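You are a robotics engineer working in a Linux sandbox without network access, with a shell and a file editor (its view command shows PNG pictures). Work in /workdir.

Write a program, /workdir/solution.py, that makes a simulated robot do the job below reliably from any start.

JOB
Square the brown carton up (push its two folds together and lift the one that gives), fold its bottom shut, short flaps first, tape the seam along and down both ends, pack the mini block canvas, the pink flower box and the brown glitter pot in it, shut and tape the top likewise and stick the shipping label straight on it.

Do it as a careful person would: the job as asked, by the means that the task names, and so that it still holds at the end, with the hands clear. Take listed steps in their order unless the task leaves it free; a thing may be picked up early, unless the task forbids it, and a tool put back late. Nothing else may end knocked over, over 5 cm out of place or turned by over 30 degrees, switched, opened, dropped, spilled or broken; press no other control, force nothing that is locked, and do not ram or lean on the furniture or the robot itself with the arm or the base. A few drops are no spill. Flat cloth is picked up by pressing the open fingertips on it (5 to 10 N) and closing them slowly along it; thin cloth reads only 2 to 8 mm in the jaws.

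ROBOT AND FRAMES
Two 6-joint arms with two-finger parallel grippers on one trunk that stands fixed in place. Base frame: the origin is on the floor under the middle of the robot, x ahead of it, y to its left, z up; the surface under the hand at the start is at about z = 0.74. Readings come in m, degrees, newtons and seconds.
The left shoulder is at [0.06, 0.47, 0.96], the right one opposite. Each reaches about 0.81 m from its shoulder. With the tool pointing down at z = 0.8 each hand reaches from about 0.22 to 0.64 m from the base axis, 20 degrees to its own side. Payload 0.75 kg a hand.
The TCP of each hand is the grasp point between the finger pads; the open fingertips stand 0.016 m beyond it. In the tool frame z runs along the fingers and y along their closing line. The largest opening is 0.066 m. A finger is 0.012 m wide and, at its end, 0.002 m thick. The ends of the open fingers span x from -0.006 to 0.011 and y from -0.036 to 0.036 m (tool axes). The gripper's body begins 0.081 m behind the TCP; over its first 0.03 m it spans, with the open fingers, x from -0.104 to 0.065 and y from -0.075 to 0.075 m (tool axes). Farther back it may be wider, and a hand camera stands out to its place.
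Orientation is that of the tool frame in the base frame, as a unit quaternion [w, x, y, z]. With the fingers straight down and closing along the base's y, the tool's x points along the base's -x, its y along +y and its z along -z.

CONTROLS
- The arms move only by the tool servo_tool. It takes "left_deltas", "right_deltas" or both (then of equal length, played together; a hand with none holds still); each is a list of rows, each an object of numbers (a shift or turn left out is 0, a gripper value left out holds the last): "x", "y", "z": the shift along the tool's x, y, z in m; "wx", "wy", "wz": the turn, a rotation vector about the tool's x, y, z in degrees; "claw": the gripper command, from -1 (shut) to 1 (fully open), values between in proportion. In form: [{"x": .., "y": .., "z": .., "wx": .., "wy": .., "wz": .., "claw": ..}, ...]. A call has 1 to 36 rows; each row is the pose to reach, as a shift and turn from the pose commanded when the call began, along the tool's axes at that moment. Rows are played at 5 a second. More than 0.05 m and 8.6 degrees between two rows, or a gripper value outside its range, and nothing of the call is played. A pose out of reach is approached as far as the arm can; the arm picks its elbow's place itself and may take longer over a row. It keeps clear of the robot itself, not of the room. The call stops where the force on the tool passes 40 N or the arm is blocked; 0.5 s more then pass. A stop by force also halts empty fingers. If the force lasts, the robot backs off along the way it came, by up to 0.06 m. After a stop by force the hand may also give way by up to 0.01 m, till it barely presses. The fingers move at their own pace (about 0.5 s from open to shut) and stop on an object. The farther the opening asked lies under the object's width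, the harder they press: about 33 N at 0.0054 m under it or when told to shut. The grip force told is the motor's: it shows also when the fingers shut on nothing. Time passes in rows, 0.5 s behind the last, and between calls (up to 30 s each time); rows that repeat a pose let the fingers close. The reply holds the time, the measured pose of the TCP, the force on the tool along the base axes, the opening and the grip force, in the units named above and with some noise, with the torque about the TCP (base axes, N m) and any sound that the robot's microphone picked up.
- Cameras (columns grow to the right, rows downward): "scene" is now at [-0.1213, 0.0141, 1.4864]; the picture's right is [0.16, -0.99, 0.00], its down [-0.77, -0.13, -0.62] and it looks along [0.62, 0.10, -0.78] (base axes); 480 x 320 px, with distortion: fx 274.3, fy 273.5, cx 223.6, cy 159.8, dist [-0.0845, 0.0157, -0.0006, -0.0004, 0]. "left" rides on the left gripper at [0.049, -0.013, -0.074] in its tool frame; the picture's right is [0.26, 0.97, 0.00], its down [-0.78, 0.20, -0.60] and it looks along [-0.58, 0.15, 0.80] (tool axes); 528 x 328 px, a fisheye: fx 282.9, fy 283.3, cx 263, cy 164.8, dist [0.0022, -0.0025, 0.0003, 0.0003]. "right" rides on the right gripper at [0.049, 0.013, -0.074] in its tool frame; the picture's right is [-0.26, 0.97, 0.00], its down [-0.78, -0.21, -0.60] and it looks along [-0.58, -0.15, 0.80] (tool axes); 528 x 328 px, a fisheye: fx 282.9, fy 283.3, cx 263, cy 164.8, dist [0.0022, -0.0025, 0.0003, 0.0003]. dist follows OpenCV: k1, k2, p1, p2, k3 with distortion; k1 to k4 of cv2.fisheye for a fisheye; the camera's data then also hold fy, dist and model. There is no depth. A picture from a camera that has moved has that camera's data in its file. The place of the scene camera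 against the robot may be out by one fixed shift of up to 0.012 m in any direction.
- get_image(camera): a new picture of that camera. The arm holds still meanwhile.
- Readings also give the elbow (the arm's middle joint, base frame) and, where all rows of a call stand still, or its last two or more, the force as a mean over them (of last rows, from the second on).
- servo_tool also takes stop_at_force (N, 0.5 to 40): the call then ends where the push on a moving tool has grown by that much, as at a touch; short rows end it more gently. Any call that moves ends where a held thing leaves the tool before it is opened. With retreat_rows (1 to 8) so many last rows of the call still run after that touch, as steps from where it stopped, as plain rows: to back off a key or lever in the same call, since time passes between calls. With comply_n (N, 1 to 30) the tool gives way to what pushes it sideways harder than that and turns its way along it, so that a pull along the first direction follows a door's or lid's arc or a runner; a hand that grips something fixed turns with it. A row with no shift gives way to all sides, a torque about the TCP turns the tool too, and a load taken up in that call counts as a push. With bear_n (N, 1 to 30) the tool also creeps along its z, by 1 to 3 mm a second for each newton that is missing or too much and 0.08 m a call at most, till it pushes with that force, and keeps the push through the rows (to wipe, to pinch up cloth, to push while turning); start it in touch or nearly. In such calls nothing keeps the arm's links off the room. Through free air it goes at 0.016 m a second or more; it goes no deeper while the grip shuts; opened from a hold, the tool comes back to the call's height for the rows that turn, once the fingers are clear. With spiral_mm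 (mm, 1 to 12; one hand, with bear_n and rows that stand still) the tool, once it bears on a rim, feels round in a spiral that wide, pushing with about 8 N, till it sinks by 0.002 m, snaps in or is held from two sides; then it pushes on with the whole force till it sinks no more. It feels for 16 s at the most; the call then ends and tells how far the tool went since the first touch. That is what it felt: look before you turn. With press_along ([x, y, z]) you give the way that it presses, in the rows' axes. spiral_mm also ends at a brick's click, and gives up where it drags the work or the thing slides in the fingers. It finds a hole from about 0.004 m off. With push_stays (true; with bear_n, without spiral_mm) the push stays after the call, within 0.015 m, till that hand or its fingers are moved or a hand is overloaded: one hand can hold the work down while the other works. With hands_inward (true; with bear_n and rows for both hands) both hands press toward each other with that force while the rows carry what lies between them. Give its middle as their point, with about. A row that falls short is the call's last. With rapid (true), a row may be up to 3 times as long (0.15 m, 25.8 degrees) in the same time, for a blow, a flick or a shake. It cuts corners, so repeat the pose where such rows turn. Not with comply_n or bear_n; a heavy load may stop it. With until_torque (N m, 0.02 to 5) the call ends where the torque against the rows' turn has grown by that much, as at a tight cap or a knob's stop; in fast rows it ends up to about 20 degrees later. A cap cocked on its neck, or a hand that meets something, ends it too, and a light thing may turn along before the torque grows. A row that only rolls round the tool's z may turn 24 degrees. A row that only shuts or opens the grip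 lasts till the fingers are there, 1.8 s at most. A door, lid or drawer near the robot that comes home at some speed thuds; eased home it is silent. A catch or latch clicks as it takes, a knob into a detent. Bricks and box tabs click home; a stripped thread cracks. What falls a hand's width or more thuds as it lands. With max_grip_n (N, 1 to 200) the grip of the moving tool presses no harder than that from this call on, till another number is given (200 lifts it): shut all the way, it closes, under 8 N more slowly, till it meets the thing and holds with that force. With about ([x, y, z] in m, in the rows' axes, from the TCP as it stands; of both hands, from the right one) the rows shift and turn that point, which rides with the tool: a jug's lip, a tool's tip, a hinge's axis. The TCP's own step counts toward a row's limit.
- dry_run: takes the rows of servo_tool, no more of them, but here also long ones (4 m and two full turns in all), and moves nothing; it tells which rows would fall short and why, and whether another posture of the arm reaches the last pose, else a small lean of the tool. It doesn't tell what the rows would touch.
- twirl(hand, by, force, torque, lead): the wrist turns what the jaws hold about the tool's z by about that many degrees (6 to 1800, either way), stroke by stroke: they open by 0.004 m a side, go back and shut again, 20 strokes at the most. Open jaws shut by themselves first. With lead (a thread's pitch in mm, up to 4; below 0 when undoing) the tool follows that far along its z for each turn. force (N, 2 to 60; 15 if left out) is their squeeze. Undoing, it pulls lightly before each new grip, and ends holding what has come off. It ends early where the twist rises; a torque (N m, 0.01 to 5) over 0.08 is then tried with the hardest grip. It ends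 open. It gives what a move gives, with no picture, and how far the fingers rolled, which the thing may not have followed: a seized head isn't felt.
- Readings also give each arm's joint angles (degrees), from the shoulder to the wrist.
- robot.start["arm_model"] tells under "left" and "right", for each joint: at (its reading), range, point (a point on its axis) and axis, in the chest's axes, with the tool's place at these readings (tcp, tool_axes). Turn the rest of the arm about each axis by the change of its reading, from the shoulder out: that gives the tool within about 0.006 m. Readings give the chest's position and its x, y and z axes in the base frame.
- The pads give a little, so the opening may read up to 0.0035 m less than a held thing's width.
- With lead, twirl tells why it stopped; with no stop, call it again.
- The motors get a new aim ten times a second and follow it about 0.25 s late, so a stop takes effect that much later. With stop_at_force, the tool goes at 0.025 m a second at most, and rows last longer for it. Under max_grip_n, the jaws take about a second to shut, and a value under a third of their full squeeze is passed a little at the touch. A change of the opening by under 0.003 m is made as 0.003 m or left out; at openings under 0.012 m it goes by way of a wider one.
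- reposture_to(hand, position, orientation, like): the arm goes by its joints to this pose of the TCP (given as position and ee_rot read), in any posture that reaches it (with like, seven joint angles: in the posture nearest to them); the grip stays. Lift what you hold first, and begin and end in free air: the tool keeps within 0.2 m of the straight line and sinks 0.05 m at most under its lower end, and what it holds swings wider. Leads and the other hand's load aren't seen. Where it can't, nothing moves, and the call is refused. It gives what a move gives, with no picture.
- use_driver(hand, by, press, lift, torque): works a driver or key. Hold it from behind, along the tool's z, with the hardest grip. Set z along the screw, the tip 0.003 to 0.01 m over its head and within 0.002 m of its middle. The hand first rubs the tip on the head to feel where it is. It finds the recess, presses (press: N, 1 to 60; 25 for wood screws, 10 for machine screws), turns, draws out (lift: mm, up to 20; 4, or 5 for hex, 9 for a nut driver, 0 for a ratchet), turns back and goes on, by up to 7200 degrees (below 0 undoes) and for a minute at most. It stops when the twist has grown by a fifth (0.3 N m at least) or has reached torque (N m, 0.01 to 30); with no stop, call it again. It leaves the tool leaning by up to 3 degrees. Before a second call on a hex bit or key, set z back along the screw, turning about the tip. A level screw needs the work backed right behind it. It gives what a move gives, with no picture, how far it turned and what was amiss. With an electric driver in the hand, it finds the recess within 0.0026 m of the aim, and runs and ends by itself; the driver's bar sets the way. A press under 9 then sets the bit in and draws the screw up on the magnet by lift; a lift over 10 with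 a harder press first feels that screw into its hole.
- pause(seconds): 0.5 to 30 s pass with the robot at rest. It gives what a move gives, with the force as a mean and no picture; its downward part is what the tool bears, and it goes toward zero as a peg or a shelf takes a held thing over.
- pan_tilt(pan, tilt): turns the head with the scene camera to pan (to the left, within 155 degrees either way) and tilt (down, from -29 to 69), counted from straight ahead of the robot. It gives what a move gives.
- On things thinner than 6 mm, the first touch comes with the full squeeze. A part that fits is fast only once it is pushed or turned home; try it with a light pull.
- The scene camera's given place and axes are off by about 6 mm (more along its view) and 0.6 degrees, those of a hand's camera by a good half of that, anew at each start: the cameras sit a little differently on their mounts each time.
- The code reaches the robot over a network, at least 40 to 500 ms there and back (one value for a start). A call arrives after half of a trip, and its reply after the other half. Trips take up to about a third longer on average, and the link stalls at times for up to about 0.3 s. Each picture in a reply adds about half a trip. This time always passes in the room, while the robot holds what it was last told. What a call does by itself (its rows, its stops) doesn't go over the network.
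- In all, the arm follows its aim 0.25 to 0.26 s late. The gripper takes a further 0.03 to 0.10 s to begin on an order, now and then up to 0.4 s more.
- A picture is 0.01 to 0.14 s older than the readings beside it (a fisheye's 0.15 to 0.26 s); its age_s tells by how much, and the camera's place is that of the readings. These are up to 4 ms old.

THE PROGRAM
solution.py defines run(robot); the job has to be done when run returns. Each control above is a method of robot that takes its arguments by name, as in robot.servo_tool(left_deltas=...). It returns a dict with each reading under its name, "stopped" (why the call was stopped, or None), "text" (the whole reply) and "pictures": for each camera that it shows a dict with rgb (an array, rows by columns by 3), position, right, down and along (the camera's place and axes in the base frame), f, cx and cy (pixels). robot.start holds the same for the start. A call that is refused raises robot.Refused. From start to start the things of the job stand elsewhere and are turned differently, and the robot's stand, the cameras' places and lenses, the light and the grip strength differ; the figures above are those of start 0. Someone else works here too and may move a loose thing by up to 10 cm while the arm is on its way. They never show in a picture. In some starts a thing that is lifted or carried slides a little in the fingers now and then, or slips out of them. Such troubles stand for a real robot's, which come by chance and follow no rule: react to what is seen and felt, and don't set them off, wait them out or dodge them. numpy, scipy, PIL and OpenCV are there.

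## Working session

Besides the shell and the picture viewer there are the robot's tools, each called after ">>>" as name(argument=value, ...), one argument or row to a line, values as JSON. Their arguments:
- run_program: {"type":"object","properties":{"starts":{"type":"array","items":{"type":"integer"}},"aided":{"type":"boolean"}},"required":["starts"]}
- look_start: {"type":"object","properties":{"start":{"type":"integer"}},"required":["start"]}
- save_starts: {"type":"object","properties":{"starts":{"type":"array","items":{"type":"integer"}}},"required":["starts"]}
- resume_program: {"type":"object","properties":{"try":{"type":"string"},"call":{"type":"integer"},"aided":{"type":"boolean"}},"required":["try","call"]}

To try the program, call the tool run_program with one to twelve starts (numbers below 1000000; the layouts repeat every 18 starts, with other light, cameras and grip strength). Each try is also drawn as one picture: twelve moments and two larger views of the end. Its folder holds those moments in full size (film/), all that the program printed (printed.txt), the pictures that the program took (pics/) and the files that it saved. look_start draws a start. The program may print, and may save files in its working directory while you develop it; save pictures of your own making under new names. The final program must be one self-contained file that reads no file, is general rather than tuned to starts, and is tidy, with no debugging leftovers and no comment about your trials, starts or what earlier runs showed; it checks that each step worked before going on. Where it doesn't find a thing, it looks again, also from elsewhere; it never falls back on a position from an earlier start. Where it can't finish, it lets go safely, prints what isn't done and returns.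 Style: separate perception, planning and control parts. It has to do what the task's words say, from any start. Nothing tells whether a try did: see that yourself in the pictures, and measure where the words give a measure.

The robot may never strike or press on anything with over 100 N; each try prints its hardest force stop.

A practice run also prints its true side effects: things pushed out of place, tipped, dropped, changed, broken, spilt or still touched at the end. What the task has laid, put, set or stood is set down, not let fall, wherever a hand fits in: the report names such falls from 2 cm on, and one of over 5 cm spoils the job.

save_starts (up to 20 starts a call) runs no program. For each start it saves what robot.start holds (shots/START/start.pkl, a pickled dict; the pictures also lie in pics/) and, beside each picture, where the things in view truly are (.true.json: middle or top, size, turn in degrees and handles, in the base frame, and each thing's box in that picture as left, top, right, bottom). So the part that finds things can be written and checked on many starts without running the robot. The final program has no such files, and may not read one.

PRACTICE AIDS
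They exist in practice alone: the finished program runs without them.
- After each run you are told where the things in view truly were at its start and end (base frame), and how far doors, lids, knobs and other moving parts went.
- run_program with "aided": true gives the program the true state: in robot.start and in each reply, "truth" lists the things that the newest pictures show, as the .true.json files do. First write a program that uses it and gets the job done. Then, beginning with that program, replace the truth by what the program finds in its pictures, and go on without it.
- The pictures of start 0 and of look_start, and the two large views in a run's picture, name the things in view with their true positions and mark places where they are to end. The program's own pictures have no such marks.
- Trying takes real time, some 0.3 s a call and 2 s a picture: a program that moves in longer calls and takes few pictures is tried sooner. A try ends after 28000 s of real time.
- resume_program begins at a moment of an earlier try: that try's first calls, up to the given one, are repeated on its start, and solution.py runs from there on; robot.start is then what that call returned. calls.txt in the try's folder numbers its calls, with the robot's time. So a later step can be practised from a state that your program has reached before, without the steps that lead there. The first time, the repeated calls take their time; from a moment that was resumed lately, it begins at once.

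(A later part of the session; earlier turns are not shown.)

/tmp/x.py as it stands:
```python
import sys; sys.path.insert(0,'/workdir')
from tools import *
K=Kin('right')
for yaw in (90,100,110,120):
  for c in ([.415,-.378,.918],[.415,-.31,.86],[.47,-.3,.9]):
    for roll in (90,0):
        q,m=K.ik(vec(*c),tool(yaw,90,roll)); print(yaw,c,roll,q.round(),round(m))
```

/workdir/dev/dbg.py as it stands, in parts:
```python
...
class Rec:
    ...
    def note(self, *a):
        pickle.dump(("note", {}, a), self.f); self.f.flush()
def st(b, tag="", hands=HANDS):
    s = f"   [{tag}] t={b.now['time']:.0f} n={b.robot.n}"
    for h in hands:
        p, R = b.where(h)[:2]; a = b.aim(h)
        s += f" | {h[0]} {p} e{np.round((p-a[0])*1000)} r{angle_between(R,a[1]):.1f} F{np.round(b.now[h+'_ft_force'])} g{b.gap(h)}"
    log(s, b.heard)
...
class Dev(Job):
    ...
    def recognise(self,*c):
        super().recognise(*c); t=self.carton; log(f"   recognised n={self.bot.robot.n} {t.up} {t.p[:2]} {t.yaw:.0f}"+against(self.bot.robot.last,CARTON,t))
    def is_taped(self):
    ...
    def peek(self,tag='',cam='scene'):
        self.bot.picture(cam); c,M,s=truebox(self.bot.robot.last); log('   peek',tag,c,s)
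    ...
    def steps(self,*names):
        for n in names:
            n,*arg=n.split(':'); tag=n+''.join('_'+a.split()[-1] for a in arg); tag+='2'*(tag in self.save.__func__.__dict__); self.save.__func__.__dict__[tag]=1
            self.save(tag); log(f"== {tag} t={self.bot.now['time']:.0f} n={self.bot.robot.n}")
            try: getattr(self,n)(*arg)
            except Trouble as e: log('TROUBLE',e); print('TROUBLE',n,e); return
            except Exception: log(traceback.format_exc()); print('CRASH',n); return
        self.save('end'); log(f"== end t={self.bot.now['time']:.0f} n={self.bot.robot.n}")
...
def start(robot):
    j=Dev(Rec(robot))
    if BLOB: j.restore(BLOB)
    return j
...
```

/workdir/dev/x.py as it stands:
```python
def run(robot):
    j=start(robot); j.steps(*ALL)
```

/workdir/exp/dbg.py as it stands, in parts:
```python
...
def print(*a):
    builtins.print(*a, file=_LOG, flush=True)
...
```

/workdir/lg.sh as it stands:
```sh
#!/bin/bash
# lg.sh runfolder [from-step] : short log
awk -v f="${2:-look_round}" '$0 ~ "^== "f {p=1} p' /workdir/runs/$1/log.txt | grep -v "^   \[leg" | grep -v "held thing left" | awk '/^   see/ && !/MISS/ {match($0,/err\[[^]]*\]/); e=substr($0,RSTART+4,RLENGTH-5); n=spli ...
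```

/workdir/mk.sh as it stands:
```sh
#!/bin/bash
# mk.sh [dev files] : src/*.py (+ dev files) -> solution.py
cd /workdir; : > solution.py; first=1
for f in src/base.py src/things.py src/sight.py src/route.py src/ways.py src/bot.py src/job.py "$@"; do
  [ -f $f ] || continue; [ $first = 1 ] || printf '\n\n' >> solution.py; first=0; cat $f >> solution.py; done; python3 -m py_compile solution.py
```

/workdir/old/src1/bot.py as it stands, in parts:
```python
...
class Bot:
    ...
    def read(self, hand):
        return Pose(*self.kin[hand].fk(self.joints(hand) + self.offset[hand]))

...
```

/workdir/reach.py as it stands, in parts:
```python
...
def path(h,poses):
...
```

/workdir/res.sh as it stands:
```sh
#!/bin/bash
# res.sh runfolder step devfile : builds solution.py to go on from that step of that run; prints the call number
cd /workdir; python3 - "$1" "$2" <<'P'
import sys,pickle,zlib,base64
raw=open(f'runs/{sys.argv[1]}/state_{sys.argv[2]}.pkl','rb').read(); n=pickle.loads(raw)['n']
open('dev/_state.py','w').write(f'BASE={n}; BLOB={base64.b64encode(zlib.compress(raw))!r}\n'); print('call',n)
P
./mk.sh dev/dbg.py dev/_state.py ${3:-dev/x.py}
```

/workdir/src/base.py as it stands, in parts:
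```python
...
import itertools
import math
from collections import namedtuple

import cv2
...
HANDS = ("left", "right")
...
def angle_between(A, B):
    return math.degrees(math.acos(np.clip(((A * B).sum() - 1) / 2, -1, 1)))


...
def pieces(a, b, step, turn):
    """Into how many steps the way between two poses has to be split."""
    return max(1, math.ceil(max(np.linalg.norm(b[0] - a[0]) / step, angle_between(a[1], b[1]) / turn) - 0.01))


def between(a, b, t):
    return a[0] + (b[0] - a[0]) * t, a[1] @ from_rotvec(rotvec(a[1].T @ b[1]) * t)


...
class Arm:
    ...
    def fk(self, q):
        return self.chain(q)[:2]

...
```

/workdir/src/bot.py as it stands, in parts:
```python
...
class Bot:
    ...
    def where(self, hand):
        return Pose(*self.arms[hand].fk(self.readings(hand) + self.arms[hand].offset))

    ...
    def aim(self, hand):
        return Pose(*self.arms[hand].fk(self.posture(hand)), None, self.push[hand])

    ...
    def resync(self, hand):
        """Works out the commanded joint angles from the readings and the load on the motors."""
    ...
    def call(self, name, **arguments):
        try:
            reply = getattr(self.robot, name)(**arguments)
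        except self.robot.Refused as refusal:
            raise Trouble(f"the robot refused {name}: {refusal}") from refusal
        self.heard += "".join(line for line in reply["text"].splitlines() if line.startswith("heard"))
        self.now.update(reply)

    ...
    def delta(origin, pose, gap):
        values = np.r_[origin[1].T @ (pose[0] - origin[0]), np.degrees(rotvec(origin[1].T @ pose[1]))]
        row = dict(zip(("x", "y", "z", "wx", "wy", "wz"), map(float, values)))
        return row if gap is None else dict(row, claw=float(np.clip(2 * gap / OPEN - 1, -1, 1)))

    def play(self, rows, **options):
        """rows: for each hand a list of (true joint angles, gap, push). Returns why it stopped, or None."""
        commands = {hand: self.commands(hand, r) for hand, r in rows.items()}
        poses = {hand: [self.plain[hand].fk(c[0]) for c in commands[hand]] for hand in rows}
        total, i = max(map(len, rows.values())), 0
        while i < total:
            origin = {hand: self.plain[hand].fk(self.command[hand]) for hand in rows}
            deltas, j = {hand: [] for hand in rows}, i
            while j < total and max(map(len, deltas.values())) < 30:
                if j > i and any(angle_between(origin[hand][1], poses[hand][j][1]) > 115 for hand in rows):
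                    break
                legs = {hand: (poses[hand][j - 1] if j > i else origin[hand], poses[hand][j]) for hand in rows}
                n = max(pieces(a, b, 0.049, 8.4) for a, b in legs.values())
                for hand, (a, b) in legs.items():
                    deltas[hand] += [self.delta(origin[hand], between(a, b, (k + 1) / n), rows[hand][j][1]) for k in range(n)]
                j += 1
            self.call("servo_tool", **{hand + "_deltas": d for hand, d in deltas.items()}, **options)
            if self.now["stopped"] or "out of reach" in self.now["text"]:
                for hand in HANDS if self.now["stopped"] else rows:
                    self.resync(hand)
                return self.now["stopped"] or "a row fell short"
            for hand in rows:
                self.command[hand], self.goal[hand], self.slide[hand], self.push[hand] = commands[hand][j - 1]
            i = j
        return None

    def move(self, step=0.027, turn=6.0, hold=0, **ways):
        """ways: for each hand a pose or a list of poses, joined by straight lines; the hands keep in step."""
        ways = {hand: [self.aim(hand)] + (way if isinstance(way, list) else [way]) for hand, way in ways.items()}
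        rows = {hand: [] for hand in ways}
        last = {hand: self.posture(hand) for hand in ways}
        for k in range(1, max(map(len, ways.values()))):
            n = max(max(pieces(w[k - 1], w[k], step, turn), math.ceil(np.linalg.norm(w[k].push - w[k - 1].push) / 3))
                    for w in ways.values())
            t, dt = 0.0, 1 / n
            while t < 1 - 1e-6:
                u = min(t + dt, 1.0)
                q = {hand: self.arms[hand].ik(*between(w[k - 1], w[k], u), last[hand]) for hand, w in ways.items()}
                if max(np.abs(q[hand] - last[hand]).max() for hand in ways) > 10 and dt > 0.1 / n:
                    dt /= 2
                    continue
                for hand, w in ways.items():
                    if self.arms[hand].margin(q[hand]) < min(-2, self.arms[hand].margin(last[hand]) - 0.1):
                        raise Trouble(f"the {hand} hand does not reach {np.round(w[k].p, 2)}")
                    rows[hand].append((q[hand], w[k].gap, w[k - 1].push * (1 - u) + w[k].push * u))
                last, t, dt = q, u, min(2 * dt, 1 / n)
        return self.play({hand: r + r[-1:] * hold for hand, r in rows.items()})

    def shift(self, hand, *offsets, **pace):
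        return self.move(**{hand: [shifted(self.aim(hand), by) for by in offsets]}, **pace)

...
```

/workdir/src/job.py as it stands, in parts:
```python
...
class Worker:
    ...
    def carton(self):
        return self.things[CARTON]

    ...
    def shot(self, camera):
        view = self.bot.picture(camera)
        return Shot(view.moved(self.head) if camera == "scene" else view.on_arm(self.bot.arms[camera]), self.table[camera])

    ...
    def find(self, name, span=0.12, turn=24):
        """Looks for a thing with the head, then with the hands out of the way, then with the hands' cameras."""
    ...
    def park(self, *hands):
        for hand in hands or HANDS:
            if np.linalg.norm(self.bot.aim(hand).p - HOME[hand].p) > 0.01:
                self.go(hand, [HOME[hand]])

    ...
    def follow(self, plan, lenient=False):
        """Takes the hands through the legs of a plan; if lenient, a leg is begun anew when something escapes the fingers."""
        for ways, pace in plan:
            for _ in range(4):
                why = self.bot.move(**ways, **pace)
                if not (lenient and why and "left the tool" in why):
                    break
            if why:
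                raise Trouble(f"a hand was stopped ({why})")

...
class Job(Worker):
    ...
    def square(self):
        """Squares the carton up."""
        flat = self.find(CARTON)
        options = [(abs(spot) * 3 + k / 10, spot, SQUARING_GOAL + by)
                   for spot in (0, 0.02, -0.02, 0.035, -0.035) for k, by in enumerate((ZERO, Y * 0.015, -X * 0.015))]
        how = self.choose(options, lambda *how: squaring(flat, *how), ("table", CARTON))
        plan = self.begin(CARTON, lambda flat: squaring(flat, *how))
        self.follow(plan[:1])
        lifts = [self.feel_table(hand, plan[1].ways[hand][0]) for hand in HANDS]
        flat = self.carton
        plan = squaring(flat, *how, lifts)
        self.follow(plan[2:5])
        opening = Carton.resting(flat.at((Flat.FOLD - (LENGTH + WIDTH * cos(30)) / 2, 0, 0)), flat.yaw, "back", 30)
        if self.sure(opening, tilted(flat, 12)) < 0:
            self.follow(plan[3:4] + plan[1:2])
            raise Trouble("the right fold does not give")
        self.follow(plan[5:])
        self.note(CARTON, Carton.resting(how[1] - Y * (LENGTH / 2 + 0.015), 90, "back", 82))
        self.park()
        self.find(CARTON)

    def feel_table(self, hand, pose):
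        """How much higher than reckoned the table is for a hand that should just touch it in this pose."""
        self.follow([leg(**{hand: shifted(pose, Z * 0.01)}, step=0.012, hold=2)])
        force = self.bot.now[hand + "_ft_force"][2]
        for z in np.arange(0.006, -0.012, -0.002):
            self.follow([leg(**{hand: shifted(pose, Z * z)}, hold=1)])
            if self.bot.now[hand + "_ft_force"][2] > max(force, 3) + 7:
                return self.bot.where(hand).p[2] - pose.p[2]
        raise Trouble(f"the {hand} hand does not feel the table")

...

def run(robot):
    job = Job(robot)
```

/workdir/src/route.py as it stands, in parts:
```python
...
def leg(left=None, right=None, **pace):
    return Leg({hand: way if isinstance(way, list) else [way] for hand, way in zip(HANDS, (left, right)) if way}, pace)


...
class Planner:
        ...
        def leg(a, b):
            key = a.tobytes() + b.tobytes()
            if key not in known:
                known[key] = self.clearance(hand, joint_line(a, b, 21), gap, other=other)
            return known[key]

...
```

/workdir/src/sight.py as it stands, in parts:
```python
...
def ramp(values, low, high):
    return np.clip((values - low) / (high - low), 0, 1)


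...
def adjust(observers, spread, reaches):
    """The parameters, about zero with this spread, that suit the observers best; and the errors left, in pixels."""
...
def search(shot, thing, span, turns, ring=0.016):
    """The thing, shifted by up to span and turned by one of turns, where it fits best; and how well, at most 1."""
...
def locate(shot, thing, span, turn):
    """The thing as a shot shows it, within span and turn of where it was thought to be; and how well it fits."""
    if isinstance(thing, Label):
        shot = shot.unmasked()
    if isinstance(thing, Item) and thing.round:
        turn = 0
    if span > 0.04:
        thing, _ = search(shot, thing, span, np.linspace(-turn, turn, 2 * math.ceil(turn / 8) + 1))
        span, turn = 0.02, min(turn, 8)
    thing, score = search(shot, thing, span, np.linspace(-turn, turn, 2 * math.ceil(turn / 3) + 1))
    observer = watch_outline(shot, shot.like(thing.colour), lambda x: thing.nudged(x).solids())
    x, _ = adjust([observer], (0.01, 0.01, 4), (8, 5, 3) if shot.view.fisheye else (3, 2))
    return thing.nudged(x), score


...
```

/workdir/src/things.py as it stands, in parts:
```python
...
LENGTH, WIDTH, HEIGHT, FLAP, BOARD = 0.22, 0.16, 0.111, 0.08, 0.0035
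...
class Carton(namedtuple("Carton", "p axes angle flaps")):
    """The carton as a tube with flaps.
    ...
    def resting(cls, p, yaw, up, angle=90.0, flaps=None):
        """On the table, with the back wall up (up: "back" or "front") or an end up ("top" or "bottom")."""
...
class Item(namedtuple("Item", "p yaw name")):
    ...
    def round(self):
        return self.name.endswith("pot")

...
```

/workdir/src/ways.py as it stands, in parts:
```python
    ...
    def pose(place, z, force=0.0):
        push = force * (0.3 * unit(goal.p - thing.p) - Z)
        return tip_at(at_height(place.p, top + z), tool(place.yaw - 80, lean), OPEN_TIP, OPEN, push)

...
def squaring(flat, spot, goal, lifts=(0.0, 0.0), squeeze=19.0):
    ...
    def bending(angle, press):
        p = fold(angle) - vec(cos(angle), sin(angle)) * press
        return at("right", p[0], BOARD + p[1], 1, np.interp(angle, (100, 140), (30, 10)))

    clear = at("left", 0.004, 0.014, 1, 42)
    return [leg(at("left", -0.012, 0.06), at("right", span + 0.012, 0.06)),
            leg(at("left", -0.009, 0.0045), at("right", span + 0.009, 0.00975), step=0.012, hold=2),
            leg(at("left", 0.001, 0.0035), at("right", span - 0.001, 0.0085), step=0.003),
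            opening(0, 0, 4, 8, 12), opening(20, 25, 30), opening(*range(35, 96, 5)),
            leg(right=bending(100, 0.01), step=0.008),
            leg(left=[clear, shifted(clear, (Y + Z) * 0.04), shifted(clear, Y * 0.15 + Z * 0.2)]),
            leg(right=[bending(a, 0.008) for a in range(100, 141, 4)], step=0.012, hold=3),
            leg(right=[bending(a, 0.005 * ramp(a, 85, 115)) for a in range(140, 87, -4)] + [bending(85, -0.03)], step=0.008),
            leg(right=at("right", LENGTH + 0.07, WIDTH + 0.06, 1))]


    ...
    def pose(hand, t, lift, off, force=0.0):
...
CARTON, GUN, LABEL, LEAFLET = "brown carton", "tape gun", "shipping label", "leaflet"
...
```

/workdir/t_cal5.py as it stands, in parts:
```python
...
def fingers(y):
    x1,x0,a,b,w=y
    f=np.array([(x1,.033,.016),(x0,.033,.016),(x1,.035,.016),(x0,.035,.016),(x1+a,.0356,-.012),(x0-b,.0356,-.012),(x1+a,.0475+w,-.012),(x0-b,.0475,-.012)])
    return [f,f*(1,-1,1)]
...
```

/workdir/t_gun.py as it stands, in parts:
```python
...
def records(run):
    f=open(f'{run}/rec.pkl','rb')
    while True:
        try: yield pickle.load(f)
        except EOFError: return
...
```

```bash
cd /workdir && ./lg.sh 081_start1 square 170; python3 - <<'P'
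b=open('src/bot.py').read()
a=b.index('    def play(self'); e=b.index('    def shift(self')
b=b[:a]+'''    def play(self, rows, lenient=False, **options):
        """rows: for each hand a list of (true joint angles, gap, push). Returns why it stopped, or None.

        If lenient, it goes on when something springs out of the fingers.
        """
        commands = {hand: self.commands(hand, r) for hand, r in rows.items()}
        poses = {hand: [self.plain[hand].fk(c[0]) for c in commands[hand]] for hand in rows}
        total, i, escapes = max(map(len, rows.values())), 0, 0
        while i < total:
            origin = {hand: self.plain[hand].fk(self.command[hand]) for hand in rows}
            deltas, served, j = {hand: [] for hand in rows}, [], i
            while j < total and len(served) < 30:
                if j > i and any(angle_between(origin[hand][1], poses[hand][j][1]) > 115 for hand in rows):
                    break
                legs = {hand: (poses[hand][j - 1] if j > i else origin[hand], poses[hand][j]) for hand in rows}
                n = max(pieces(a, b, 0.049, 8.4) for a, b in legs.values())
                for hand, (a, b) in legs.items():
                    deltas[hand] += [self.delta(origin[hand], between(a, b, (k + 1) / n), rows[hand][j][1]) for k in range(n)]
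                served += [j] * n
                j += 1
            self.call("servo_tool", **{hand + "_deltas": d for hand, d in deltas.items()}, **options)
            why = self.now["stopped"] or ("a row fell short" if "out of reach" in self.now["text"] else None)
            if why:
                for hand in HANDS if self.now["stopped"] else rows:
                    self.resync(hand)
                escape = re.search(r"row (\\d+).*left the tool", why)
                if not (lenient and escape and escapes < 12):
                    return why
                i, escapes = served[int(escape[1]) - 1], escapes + 1
                continue
            for hand in rows:
                self.command[hand], self.goal[hand], self.slide[hand], self.push[hand] = commands[hand][j - 1]
            i = j
        return None

'''+b[b.index('    def move(self'):]
b=b.replace("def move(self, step=0.027, turn=6.0, hold=0, **ways):","def move(self, step=0.027, turn=6.0, hold=0, lenient=False, **ways):")
b=b.replace("return self.play({hand: r + r[-1:] * hold for hand, r in rows.items()})","return self.play({hand: r + r[-1:] * hold for hand, r in rows.items()}, lenient)")
open('src/bot.py','w').write(b)
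s=open('src/base.py').read().replace("import math\n","import math\nimport re\n"); open('src/base.py','w').write(s)
j=open('src/job.py').read()
j=j.replace('''        """Takes the hands through the legs of a plan; if lenient, a leg is begun anew when something escapes the fingers."""
        for ways, pace in plan:
            for _ in range(4):
                why = self.bot.move(**ways, **pace)
                if not (lenient and why and "left the tool" in why):
                    break
''','''        """Takes the hands through the legs of a plan; if lenient, also when something springs out of the fingers."""
        for ways, pace in plan:
            why = self.bot.move(**ways, **pace, lenient=lenient)
''')
open('src/job.py','w').write(j)
open('dev/x2.py','w').write('''def run(robot):
    j=start(robot)
    f=j.follow
    def follow(plan,**k):
        for l in plan:
            if list(l.ways)==['right'] and len(l.ways['right'])>10:
                W=l.ways['right']
                for i in range(0,len(W),3): f([leg(right=W[i:i+3],**l.pace)]); st(j.bot,'sub',['right']); j.peek()
            else: f([l],**k)
            if len(l.ways)==1 and j.bot.aim('right').p[2]>.85: st(j.bot,'leg',['right']); j.peek()
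    j.follow=follow
    j.steps('square')
''')
P
grep -h "left the tool" runs/081_start0/log.txt | head -5; ./res.sh 081_start1 square dev/x2.py
```

```text
== square t=159 n=101
   choose 1.0 [0.035, array([ 0.4 , -0.06,  0.74])] 0s
   sure 0.36  bw=145 lw=35 rw=35
   see n=135 carton [ 0.4  -0.25] 77 s0.66 err[-7. 27.  5.] 0 tilt8 bw=114 lw=66 rw=66
== turn_up_bottom t=214 n=135
   see n=136 carton [ 0.4  -0.25] 77 s0.67 err[-7. 27.  5.] 0 tilt8 bw=114 lw=66 rw=66
   hug -0.22 [ 0.385 -0.18 ] 115 [6, 13, 0] 2s
   choose 1.0 [0] 0s
   see n=137 carton [ 0.401 -0.25 ] 77 s0.67 err[-6. 27.  5.] 0 tilt8 bw=114 lw=66 rw=66
   see n=139 carton [ 0.399 -0.249] 78 s0.61 err[-8. 27.  7.] 1 tilt7 bw=114 lw=66 rw=66
   see n=144 carton [ 0.399 -0.25 ] 78 s0.66 err[-8. 27.  5.] 1 tilt8 bw=114 lw=66 rw=66
   hug -0.02 [ 0.385 -0.18 ] 115 [6, 13, 0] 2s
   choose 1.0 [0] 0s
   see n=145 carton [ 0.399 -0.25 ] 78 s0.67 err[-8. 27.  5.] 1 tilt8 bw=114 lw=66 rw=66
   see n=147 carton [ 0.411 -0.252] 78 s0.62 err[ 4. 24.  7.] 1 tilt7 bw=114 lw=66 rw=66
   see n=149 carton [ 0.402 -0.25 ] 78 s0.63 err[-4. 26.  7.] 1 tilt7 bw=114 lw=66 rw=66
   see n=154 carton [ 0.398 -0.25 ] 78 s0.66 err[-9. 27.  5.] 1 tilt8 bw=114 lw=66 rw=66
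   hug -0.02 [ 0.385 -0.18 ] 115 [6, 13, 0] 2s
   choose 1.0 [0] 0s
   see n=155 carton [ 0.399 -0.25 ] 78 s0.67 err[-8. 27.  5.] 1 tilt8 bw=114 lw=66 rw=66
   see n=157 carton [ 0.411 -0.252] 77 s0.61 err[ 5. 24.  7.] 1 tilt7 bw=114 lw=66 rw=66
   see n=159 carton [ 0.405 -0.251] 77 s0.64 err[-2. 25.  7.] -2 tilt7 bw=114 lw=66 rw=66
   see n=164 carton [ 0.399 -0.25 ] 78 s0.66 err[-8. 27.  5.] 1 tilt8 bw=114 lw=66 rw=66
   hug -0.02 [ 0.385 -0.18 ] 115 [6, 13, 0] 2s
   choose 1.0 [0] 0s
   see n=165 carton [ 0.4  -0.25] 77 s0.67 err[-7. 27.  5.] 1 tilt8 bw=114 lw=66 rw=66
   see n=167 carton [ 0.398 -0.249] 78 s0.61 err[-9. 27.  7.] 1 tilt7 bw=114 lw=66 rw=66
   see n=172 carton [ 0.399 -0.25 ] 78 s0.66 err[-8. 27.  5.] 1 tilt8 bw=114 lw=66 rw=66
   hug -0.02 [ 0.385 -0.18 ] 115 [6, 13, 0] 2s
   choose 1.0 [0] 0s
   see n=173 carton [ 0.399 -0.25 ] 78 s0.67 err[-8. 27.  5.] 1 tilt8 bw=114 lw=66 rw=66
   see n=175 carton [ 0.411 -0.252] 77 s0.61 err[ 5. 24.  7.] 1 tilt7 bw=114 lw=66 rw=66
   see n=177 carton [ 0.41  -0.252] 77 s0.63 err[ 3. 24.  7.] 0 tilt7 bw=114 lw=66 rw=66
TROUBLE the carton does not turn over
   !! call 141 STOP stopped in row 4 (right hand): the held thing left the tool; the commanded pose is now the measured one
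   !! call 149 STOP stopped in row 7 (right hand): the held thing left the tool; the commanded pose is now the measured one
   !! call 150 STOP stopped in row 7 (right hand): the held thing left the tool; the commanded pose is now the measured one
   !! call 151 STOP stopped in row 7 (right hand): the held thing left the tool; the commanded pose is now the measured one
   !! call 152 STOP stopped in row 7 (right hand): the held thing left the tool; the commanded pose is now the measured one
call 101
```

>>> resume_program(
  try="081_start1",
  call=101,
  aided=true,
)

```text
start 1: the program ran to its end; ended at 182 s after 19 calls; force stops 1, the hardest at 40 N; side effects: order carton back is still touched; order carton left is still touched; picture: runs/082_start1/film.png
truly, at the start (base frame, m): brown carton middle [0.413, -0.122, 0.742], turned -94.0 degrees; mini block canvas middle [0.299, 0.066, 0.757], turned -100.0 degrees; brown carton inside top [0.364, -0.119, 0.823], turned -94.0 degrees; pink flower box middle [0.326, 0.215, 0.757], turned 162.0 degrees; brown glitter pot middle [0.41, 0.093, 0.76], turned -62.0 degrees; shipping label middle [0.556, 0.093, 0.815], turned -69.0 degrees; brown carton left bottom flap middle [0.323, -0.086, 0.748], turned to 0.0 degrees (shut 90.0, open 0.0); brown carton front bottom flap middle [0.317, -0.116, 0.742], turned to 0.0 degrees (shut 90.0, open 0.0); brown carton left wall middle [0.415, -0.092, 0.748], turned to 2.0 degrees (shut 90.0, open 0.0); label feeder middle [0.58, 0.102, 0.777], turned -69.0 degrees; brown carton back bottom flap middle [0.306, -0.275, 0.751], turned to 0.0 degrees (shut 90.0, open 0.0); brown carton back wall middle [0.402, -0.282, 0.751], turned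 to 178.0 degrees (shut 90.0, open 0.0); brown carton left top flap middle [0.507, -0.099, 0.748], turned to 0.0 degrees (shut 90.0, open 0.0); brown carton front top flap middle [0.509, -0.129, 0.742], turned to 0.0 degrees (shut 90.0, open 0.0); brown carton back top flap middle [0.498, -0.288, 0.751], turned to 0.0 degrees (shut 90.0, open 0.0); carton leaflet middle [0.667, -0.206, 0.873], turned -90.0 degrees
truly, at the end (base frame, m): brown carton middle [0.392, -0.133, 0.742], turned -92.0 degrees; mini block canvas middle [0.456, 0.24, 0.757], turned 70.0 degrees; brown carton inside top [0.343, -0.132, 0.824], turned -92.0 degrees; pink flower box middle [0.326, 0.215, 0.757], turned 162.0 degrees; brown glitter pot middle [0.416, 0.162, 0.76], turned -82.0 degrees; shipping label middle [0.556, 0.093, 0.815], turned -69.0 degrees; brown carton left wall middle [0.394, -0.103, 0.749], turned to 2.0 degrees (shut 90.0, open 0.0); brown carton right wall middle [0.384, -0.323, 0.744], turned to 2.0 degrees (shut 90.0, open 0.0); brown carton right bottom flap middle [0.292, -0.319, 0.744], turned to -0.0 degrees (shut 90.0, open 0.0); brown carton left bottom flap middle [0.301, -0.099, 0.749], turned to 0.0 degrees (shut 90.0, open 0.0); brown carton back wall middle [0.385, -0.293, 0.751], turned to 178.0 degrees (shut 90.0, open 0.0); brown carton back bottom flap middle [0.289, -0.289, 0.751], turned to 0.0 degrees (shut 90.0, open 0.0); brown carton front bottom flap middle [0.296, -0.129, 0.742], turned to 0.0 degrees (shut 90.0, open 0.0); red tape gun middle [0.406, -0.531, 0.769], turned 13.0 degrees; brown carton left top flap middle [0.486, -0.107, 0.749], turned to 0.0 degrees (shut 90.0, open 0.0); brown carton front top flap middle [0.488, -0.137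, 0.742], turned to 0.0 degrees (shut 90.0, open 0.0)
truly, parts that move: brown carton left bottom flap turns from 90 (shut) to 0 (open) degrees: 0 at the start, 0 to 0 on the way, 0 at the end; brown carton front bottom flap turns from 90 (shut) to 0 (open) degrees: 0 at the start, 0 to 0 on the way, 0 at the end; brown carton left wall turns from 90 (shut) to 0 (open) degrees: 2 at the start, 2 to 2 on the way, 2 at the end; brown carton back bottom flap turns from 90 (shut) to 0 (open) degrees: 0 at the start, 0 to 0 on the way, 0 at the end; brown carton back wall turns from 90 (shut) to 0 (open) degrees: 178 at the start, 178 to 178 on the way, 178 at the end; brown carton left top flap turns from 90 (shut) to 0 (open) degrees: 0 at the start, 0 to 0 on the way, 0 at the end; brown carton front top flap turns from 90 (shut) to 0 (open) degrees: 0 at the start, 0 to 0 on the way, 0 at the end; brown carton back top flap turns from 90 (shut) to 0 (open) degrees: 0 at the start, 0 to 0 on the way, 0 at the end
TROUBLE square a hand was stopped (stopped in row 5 (right hand): the force on the tool passed its limit at 40 N (the readings are from after the stop); the commanded pose is now the measured one)
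```

```bash
cd /workdir && cut -c1-200 runs/082_start1/log.txt; python3 - <<'P'
import numpy as np
from t_gun import records
for run,lo,hi in (('runs/082_start1',1,20),('runs/081_start1',102,124)):
  n=0
  for name,k,o in records(run):
    if name in('note','start'): continue
    n+=1
    if lo<=n<=hi and name=='servo_tool': print(n,round(o['time']),np.round(o['left_position'],3),np.round(o['left_ft_force']),np.round(o['right_position'],3),np.round(o['right_ft_force']),o['right_finger_gap'])
P
```

```text
== square t=160 n=0
   see n=1 carton [ 0.393 -0.209] 86 s0.91 err[ 4. -0.  0.] 0
   choose 1.0 [0.035, array([ 0.4 , -0.06,  0.74])] 0s
   see n=2 carton [ 0.393 -0.209] 86 s0.91 err[ 4. -0.  0.] 0
   see n=5 carton [ 0.393 -0.209] 86 s0.88 err[ 4. -0.  0.] 0
   !! call 19 STOP stopped in row 5 (right hand): the force on the tool passed its limit at 40 N (the readings are from after the
TROUBLE a hand was stopped (stopped in row 5 (right hand): the force on the tool passed its limit at 40 N (the readings are from after the stop); the commanded pose is now the measured one)
3 163 [0.37  0.009 0.807] [-8.  9.  3.] [ 0.319 -0.5    1.019] [7. 0. 1.] 0.0659
4 165 [0.37  0.009 0.807] [-8.  8.  3.] [ 0.336 -0.421  0.803] [2. 0. 5.] 0.016
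6 166 [0.369 0.008 0.807] [-4.  3.  1.] [ 0.336 -0.421  0.803] [-3.  0. -0.] 0.016
7 168 [0.37  0.005 0.763] [-7.  8.  4.] [ 0.336 -0.421  0.803] [-2.  1. -0.] 0.016
8 169 [0.371 0.005 0.758] [-7.  8.  5.] [ 0.336 -0.421  0.803] [-2.  1. -1.] 0.016
9 170 [0.371 0.005 0.757] [-7.  8.  4.] [ 0.336 -0.421  0.803] [-2.  1. -0.] 0.016
10 171 [0.371 0.004 0.756] [-6.  8.  7.] [ 0.336 -0.421  0.803] [-2.  2. -0.] 0.016
11 172 [0.372 0.004 0.756] [-6.  7.  8.] [ 0.336 -0.421  0.803] [-2.  2. -0.] 0.016
12 173 [0.372 0.004 0.756] [-8. 10. 11.] [ 0.336 -0.421  0.803] [-3.  2.  1.] 0.016
13 174 [0.372 0.004 0.756] [-10.  13.  14.] [ 0.336 -0.421  0.803] [-2.  2. -0.] 0.016
14 176 [0.372 0.004 0.756] [-10.  13.  15.] [ 0.336 -0.417  0.766] [-2. -0.  5.] 0.016
15 177 [0.372 0.004 0.756] [-9. 12. 15.] [ 0.335 -0.417  0.761] [-5.  0.  6.] 0.016
16 178 [0.372 0.004 0.756] [-9. 13. 14.] [ 0.335 -0.416  0.76 ] [-5. -1.  5.] 0.016
17 179 [0.372 0.004 0.756] [-9. 12. 13.] [ 0.335 -0.417  0.76 ] [-9. -2. 14.] 0.0152
18 180 [ 0.373 -0.002  0.756] [-8. 12.  8.] [ 0.335 -0.416  0.76 ] [-10. -15.  26.] 0.0156
19 182 [ 0.368 -0.009  0.756] [ 4. -4.  0.] [ 0.335 -0.415  0.76 ] [-1.  2.  0.] 0.0148
104 163 [0.368 0.008 0.808] [-8.  8.  3.] [ 0.319 -0.5    1.019] [8. 0. 1.] 0.0659
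105 165 [0.368 0.008 0.808] [-7.  8.  4.] [ 0.337 -0.421  0.805] [-2.  1.  4.] 0.016
107 166 [0.37  0.006 0.81 ] [-9.  8.  3.] [ 0.337 -0.421  0.804] [-4.  1.  0.] 0.016
108 168 [0.371 0.004 0.764] [-7.  9.  5.] [ 0.337 -0.421  0.804] [-4.  1.  0.] 0.016
109 169 [0.371 0.004 0.76 ] [-6.  9.  5.] [ 0.337 -0.421  0.804] [-5.  1.  0.] 0.016
110 170 [0.371 0.004 0.758] [-8.  9.  5.] [ 0.337 -0.421  0.804] [-5.  1. -0.] 0.016
111 171 [0.371 0.004 0.756] [-7.  9.  7.] [ 0.337 -0.421  0.804] [-4.  1. -0.] 0.016
112 172 [0.372 0.002 0.756] [-1.  2.  5.] [ 0.337 -0.421  0.804] [-5.  0.  1.] 0.016
113 173 [0.372 0.002 0.756] [-2.  4.  7.] [ 0.337 -0.421  0.804] [-3.  1.  1.] 0.016
114 174 [0.372 0.002 0.756] [-4.  6. 10.] [ 0.337 -0.421  0.804] [-4.  1.  1.] 0.016
115 175 [0.372 0.002 0.756] [-7. 10. 14.] [ 0.337 -0.421  0.804] [-4.  0.  1.] 0.016
116 177 [0.372 0.002 0.756] [-7. 10. 15.] [ 0.338 -0.416  0.768] [-1.  0.  4.] 0.016
117 178 [0.372 0.002 0.756] [-6. 10. 14.] [ 0.337 -0.415  0.764] [-4. -0.  5.] 0.016
118 179 [0.372 0.002 0.756] [-6. 10. 14.] [ 0.337 -0.415  0.762] [-4. -0.  5.] 0.016
119 180 [0.372 0.002 0.756] [-7. 10. 15.] [ 0.338 -0.415  0.76 ] [-3.  0.  5.] 0.016
120 181 [0.372 0.002 0.756] [-6. 10. 13.] [ 0.338 -0.415  0.759] [-6. -0. 10.] 0.0156
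121 182 [0.372 0.002 0.756] [-7.  9. 13.] [ 0.338 -0.416  0.759] [-12.  -1.  19.] 0.0148
122 183 [ 0.374 -0.003  0.756] [-9. 13.  7.] [ 0.339 -0.408  0.76 ] [-2. -3. -2.] 0.0156
123 187 [ 0.378 -0.004  0.757] [-5. 26.  3.] [ 0.338 -0.403  0.789] [  3. -21.  -5.] 0.0137
124 189 [ 0.378 -0.005  0.769] [ 11.   7. -11.] [ 0.341 -0.387  0.837] [ -5. -19.   1.] 0.014
```

```bash
cd /workdir && python3 - <<'P'
j=open('src/job.py').read()
j=j.replace('''            if self.bot.now[hand + "_ft_force"][2] > max(force, 3) + 7:
                return self.bot.where(hand).p[2] - pose.p[2]
''','''            rise = self.bot.now[hand + "_ft_force"][2] - max(force, 3)
            if rise > 7:
                return max(self.bot.where(hand).p[2] - pose.p[2], z + rise / 4500)
''')
j=j.replace('''        self.note(CARTON, Carton.resting(how[1] - Y * (LENGTH / 2 + 0.015), 90, "back", 82))
        self.park()
        self.find(CARTON)
''','''        self.note(CARTON, Carton.resting(how[1] - Y * (LENGTH / 2 + 0.015), 90, "back", 82))
        self.park()
        self.recognise(*(Carton.resting(self.carton.p, 90, "back", angle) for angle in (55, 65, 75, 85)))
''')
open('src/job.py','w').write(j)
s=open('src/sight.py').read()
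s=s.replace('''    x, _ = adjust([observer], (0.01, 0.01, 4), (8, 5, 3) if shot.view.fisheye else (3, 2))
''','''    spread = (0.01, 0.01, 4, 8) if isinstance(thing, Carton) and thing.up == "back" else (0.01, 0.01, 4)
    x, _ = adjust([observer], spread, (8, 5, 3) if shot.view.fisheye else (4, 3, 2))
''')
open('src/sight.py','w').write(s)
b=open('src/bot.py').read()
b=b.replace("i, escapes = served[int(escape[1]) - 1], escapes + 1","i, escapes = min(served[int(escape[1]) - 1] + 1, total - 1), escapes + 1")
open('src/bot.py','w').write(b)
d=open('dev/dbg.py').read()
d=d.replace("{t.up} {t.p[:2]} {t.yaw:.0f}\"","{getattr(t,'up','flat')} {t.p[:2]} {t.yaw:.0f} a{getattr(t,'angle',0):.0f}\"")
open('dev/dbg.py','w').write(d)
P
./res.sh 081_start1 square dev/x2.py
```

```text
call 101
```

>>> resume_program(
  try="081_start1",
  call=101,
  aided=true,
)

```text
start 1: the program ran to its end; ended at 218 s after 51 calls; force stops 0; side effects: none; picture: runs/083_start1/film.png
truly, at the start (base frame, m): brown carton middle [0.413, -0.122, 0.742], turned -94.0 degrees; mini block canvas middle [0.299, 0.066, 0.757], turned -100.0 degrees; brown carton inside top [0.364, -0.119, 0.823], turned -94.0 degrees; pink flower box middle [0.326, 0.215, 0.757], turned 162.0 degrees; brown glitter pot middle [0.41, 0.093, 0.76], turned -62.0 degrees; shipping label middle [0.556, 0.093, 0.815], turned -69.0 degrees; brown carton left bottom flap middle [0.323, -0.086, 0.748], turned to 0.0 degrees (shut 90.0, open 0.0); brown carton front bottom flap middle [0.317, -0.116, 0.742], turned to 0.0 degrees (shut 90.0, open 0.0); brown carton left wall middle [0.415, -0.092, 0.748], turned to 2.0 degrees (shut 90.0, open 0.0); label feeder middle [0.58, 0.102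, 0.777], turned -69.0 degrees; brown carton back bottom flap middle [0.306, -0.275, 0.751], turned to 0.0 degrees (shut 90.0, open 0.0); brown carton back wall middle [0.402, -0.282, 0.751], turned to 178.0 degrees (shut 90.0, open 0.0); brown carton left top flap middle [0.507, -0.099, 0.748], turned to 0.0 degrees (shut 90.0, open 0.0); brown carton front top flap middle [0.509, -0.129, 0.742], turned to 0.0 degrees (shut 90.0, open 0.0); brown carton back top flap middle [0.498, -0.288, 0.751], turned to 0.0 degrees (shut 90.0, open 0.0); carton leaflet middle [0.667, -0.206, 0.873], turned -90.0 degrees
truly, at the end (base frame, m): brown carton middle [0.398, -0.173, 0.742], turned -90.0 degrees; mini block canvas middle [0.456, 0.24, 0.757], turned 70.0 degrees; brown carton inside top [0.349, -0.173, 0.823], turned -90.0 degrees; pink flower box middle [0.326, 0.215, 0.757], turned 162.0 degrees; brown glitter pot middle [0.416, 0.162, 0.76], turned -82.0 degrees; shipping label middle [0.556, 0.093, 0.815], turned -69.0 degrees; red tape gun middle [0.406, -0.531, 0.769], turned 13.0 degrees; brown carton right bottom flap middle [0.305, -0.286, 0.823], turned to 0.0 degrees (shut 90.0, open 0.0); brown carton right wall middle [0.398, -0.287, 0.824], turned to 88.4 degrees (shut 90.0, open 0.0); brown carton right top flap middle [0.49, -0.287, 0.823], turned to 0.0 degrees (shut 90.0, open 0.0); brown carton back bottom flap middle [0.302, -0.177, 0.905], turned to 0.0 degrees (shut 90.0, open 0.0); brown carton back wall middle [0.398, -0.177, 0.905], turned to 91.6 degrees (shut 90.0, open 0.0); brown carton back top flap middle [0.495, -0.178, 0.905], turned to 0.0 degrees (shut 90.0, open 0.0); brown carton left bottom flap middle [0.306, -0.063, 0.824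], turned to -0.0 degrees (shut 90.0, open 0.0); label feeder middle [0.58, 0.102, 0.777], turned -69.0 degrees; brown carton left wall middle [0.399, -0.063, 0.824], turned to 88.4 degrees (shut 90.0, open 0.0)
truly, parts that move: brown carton left bottom flap turns from 90 (shut) to 0 (open) degrees: 0 at the start, 0 to 0 on the way, -0 at the end; brown carton front bottom flap turns from 90 (shut) to 0 (open) degrees: 0 at the start, 0 to 1.3 on the way, 1.3 at the end; brown carton left wall turns from 90 (shut) to 0 (open) degrees: 2 at the start, 2 to 135 on the way, 88.4 at the end; brown carton back bottom flap turns from 90 (shut) to 0 (open) degrees: 0 at the start, 0 to 0 on the way, 0 at the end; brown carton back wall turns from 90 (shut) to 0 (open) degrees: 178 at the start, 45 to 178 on the way, 91.6 at the end; brown carton left top flap turns from 90 (shut) to 0 (open) degrees: 0 at the start, 0 to 0 on the way, -0 at the end; brown carton front top flap turns from 90 (shut) to 0 (open) degrees: 0 at the start, 0 to 0.3 on the way, 0.2 at the end; brown carton back top flap turns from 90 (shut) to 0 (open) degrees: 0 at the start, 0 to 0 on the way, 0 at the end
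```

```bash
cd /workdir && cut -c1-140 runs/083_start1/log.txt | tail -32; python3 - <<'P'
import numpy as np
from t_gun import records
for run,lo,hi in (('runs/081_start1',126,135),):
  n=0
  for name,k,o in records(run):
    if name in('note','start'): continue
    n+=1
    if lo<=n<=hi and name=='servo_tool': print(n,round(o['time']),np.round(o['right_position'],3),np.round(o['right_ft_force']),o['right_finger_gap'],o['right_finger_force'])
P
```

```text
   see n=5 carton [ 0.393 -0.208] 86 s0.88 err[4. 0. 0.] 0
   sure 0.35  bw=145 lw=35 rw=35
   [leg] t=192 n=23 | r [ 0.368 -0.271  0.904] e[ 1. -2.  2.] r0.4 F[-3. -6.  6.] g0.0156 
   peek  [ 0.403 -0.171  0.83 ]  bw=65 lw=115 rw=115
   [leg] t=195 n=25 | r [ 0.368 -0.27   0.904] e[ 1. -0.  2.] r0.4 F[-3. -2.  4.] g0.016 
   peek  [ 0.403 -0.172  0.818]  bw=70 lw=110 rw=110
   [sub] t=197 n=27 | r [ 0.365 -0.247  0.901] e[-2.  1.  0.] r0.4 F[-6. -4.  3.] g0.016 
   peek  [ 0.4   -0.155  0.815]  bw=66 lw=114 rw=114
   [sub] t=199 n=29 | r [ 0.366 -0.217  0.889] e[-1.  1.  0.] r0.4 F[-6. -5.  2.] g0.016 
   peek  [ 0.4   -0.14   0.808]  bw=55 lw=125 rw=125
   [sub] t=200 n=31 | r [ 0.366 -0.192  0.871] e[-1. -1. -1.] r0.3 F[-6. -6.  2.] g0.0156 
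   peek  [ 0.399 -0.126  0.797]  bw=45 lw=135 rw=135
   [sub] t=202 n=33 | r [ 0.372 -0.177  0.871] e[ 5. -2. 14.] r1.9 F[-10. -13.  21.] g0.0152 
   peek  [ 0.406 -0.112  0.797]  bw=45 lw=135 rw=135
   [leg] t=202 n=34 | r [ 0.372 -0.177  0.871] e[ 5. -2. 14.] r1.9 F[-10. -13.  21.] g0.0152 
   peek  [ 0.406 -0.112  0.797]  bw=45 lw=135 rw=135
   [sub] t=204 n=36 | r [ 0.363 -0.187  0.875] e[-4.  2.  1.] r0.4 F[ 8.  8. -1.] g0.016 
   peek  [ 0.398 -0.118  0.799]  bw=47 lw=133 rw=133
   [sub] t=206 n=38 | r [ 0.365 -0.215  0.893] e[-2.  2.  2.] r0.4 F[ 8.  6. -1.] g0.016 
   peek  [ 0.398 -0.131  0.81 ]  bw=59 lw=121 rw=121
   [sub] t=208 n=40 | r [ 0.365 -0.246  0.905] e[-2.  1.  1.] r0.2 F[ 8.  5. -2.] g0.016 
   peek  [ 0.398 -0.146  0.818]  bw=71 lw=109 rw=109
   [sub] t=210 n=42 | r [ 0.365 -0.279  0.912] e[-2.  0. -0.] r0.4 F[ 8.  4. -2.] g0.016 
   peek  [ 0.398 -0.162  0.822]  bw=82 lw=98 rw=98
   [sub] t=212 n=44 | r [ 0.364 -0.312  0.942] e[-3. -0. -1.] r0.3 F[ 1.  1. -6.] g0.016 
   peek  [ 0.398 -0.175  0.824]  bw=92 lw=88 rw=88
   [leg] t=212 n=45 | r [ 0.364 -0.312  0.942] e[-3. -0. -1.] r0.3 F[ 1.  1. -6.] g0.016 
   peek  [ 0.398 -0.175  0.824]  bw=92 lw=88 rw=88
   [leg] t=213 n=47 | r [ 0.367 -0.365  0.97 ] e[ 0.  0. -1.] r0.3 F[ 2.  0. -7.] g0.016 
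   peek  [ 0.398 -0.175  0.824]  bw=92 lw=88 rw=88
   recognised n=51 back [ 0.4   -0.175] 89 a89 err[ 2.  0. -0.] -1 tilt0 bw=92 lw=88 rw=88
== end t=218 n=51
126 194 [ 0.364 -0.28   0.91 ] [ -6. -10.  15.] 0.016 0.3
127 195 [ 0.366 -0.271  0.902] [-3. -6.  5.] 0.0152 0.1
128 198 [ 0.366 -0.269  0.902] [ 0. -1.  5.] 0.016 0.1
129 201 [ 0.372 -0.177  0.87 ] [ -8. -11.  20.] 0.0156 0.1
130 208 [ 0.361 -0.308  0.932] [ 1.  1. -7.] 0.0156 0.0
131 209 [ 0.361 -0.312  0.939] [ 1.  2. -7.] 0.0156 0.1
132 210 [ 0.36  -0.364  0.967] [ 2.  0. -7.] 0.0156 0.1
133 212 [ 0.36  -0.365  0.968] [ 2.  1. -7.] 0.0156 0.1
134 214 [ 0.315 -0.501  1.018] [ 6. -1.  3.] 0.016 0.0
```

```bash
cd /workdir && python3 - <<'P'
w=open('src/ways.py').read()
w=w.replace("for a in range(100, 141, 4)], step=0.012, hold=3)","for a in range(100, 137, 4)], step=0.012, hold=3)")
w=w.replace("[bending(a, 0.005 * ramp(a, 85, 115)) for a in range(140, 87, -4)]","[bending(a, 0.008 * ramp(a, 82, 100)) for a in range(136, 87, -4)]")
open('src/ways.py','w').write(w)
P
./mk.sh dev/dbg.py dev/x.py
```

```text
(no output)
```

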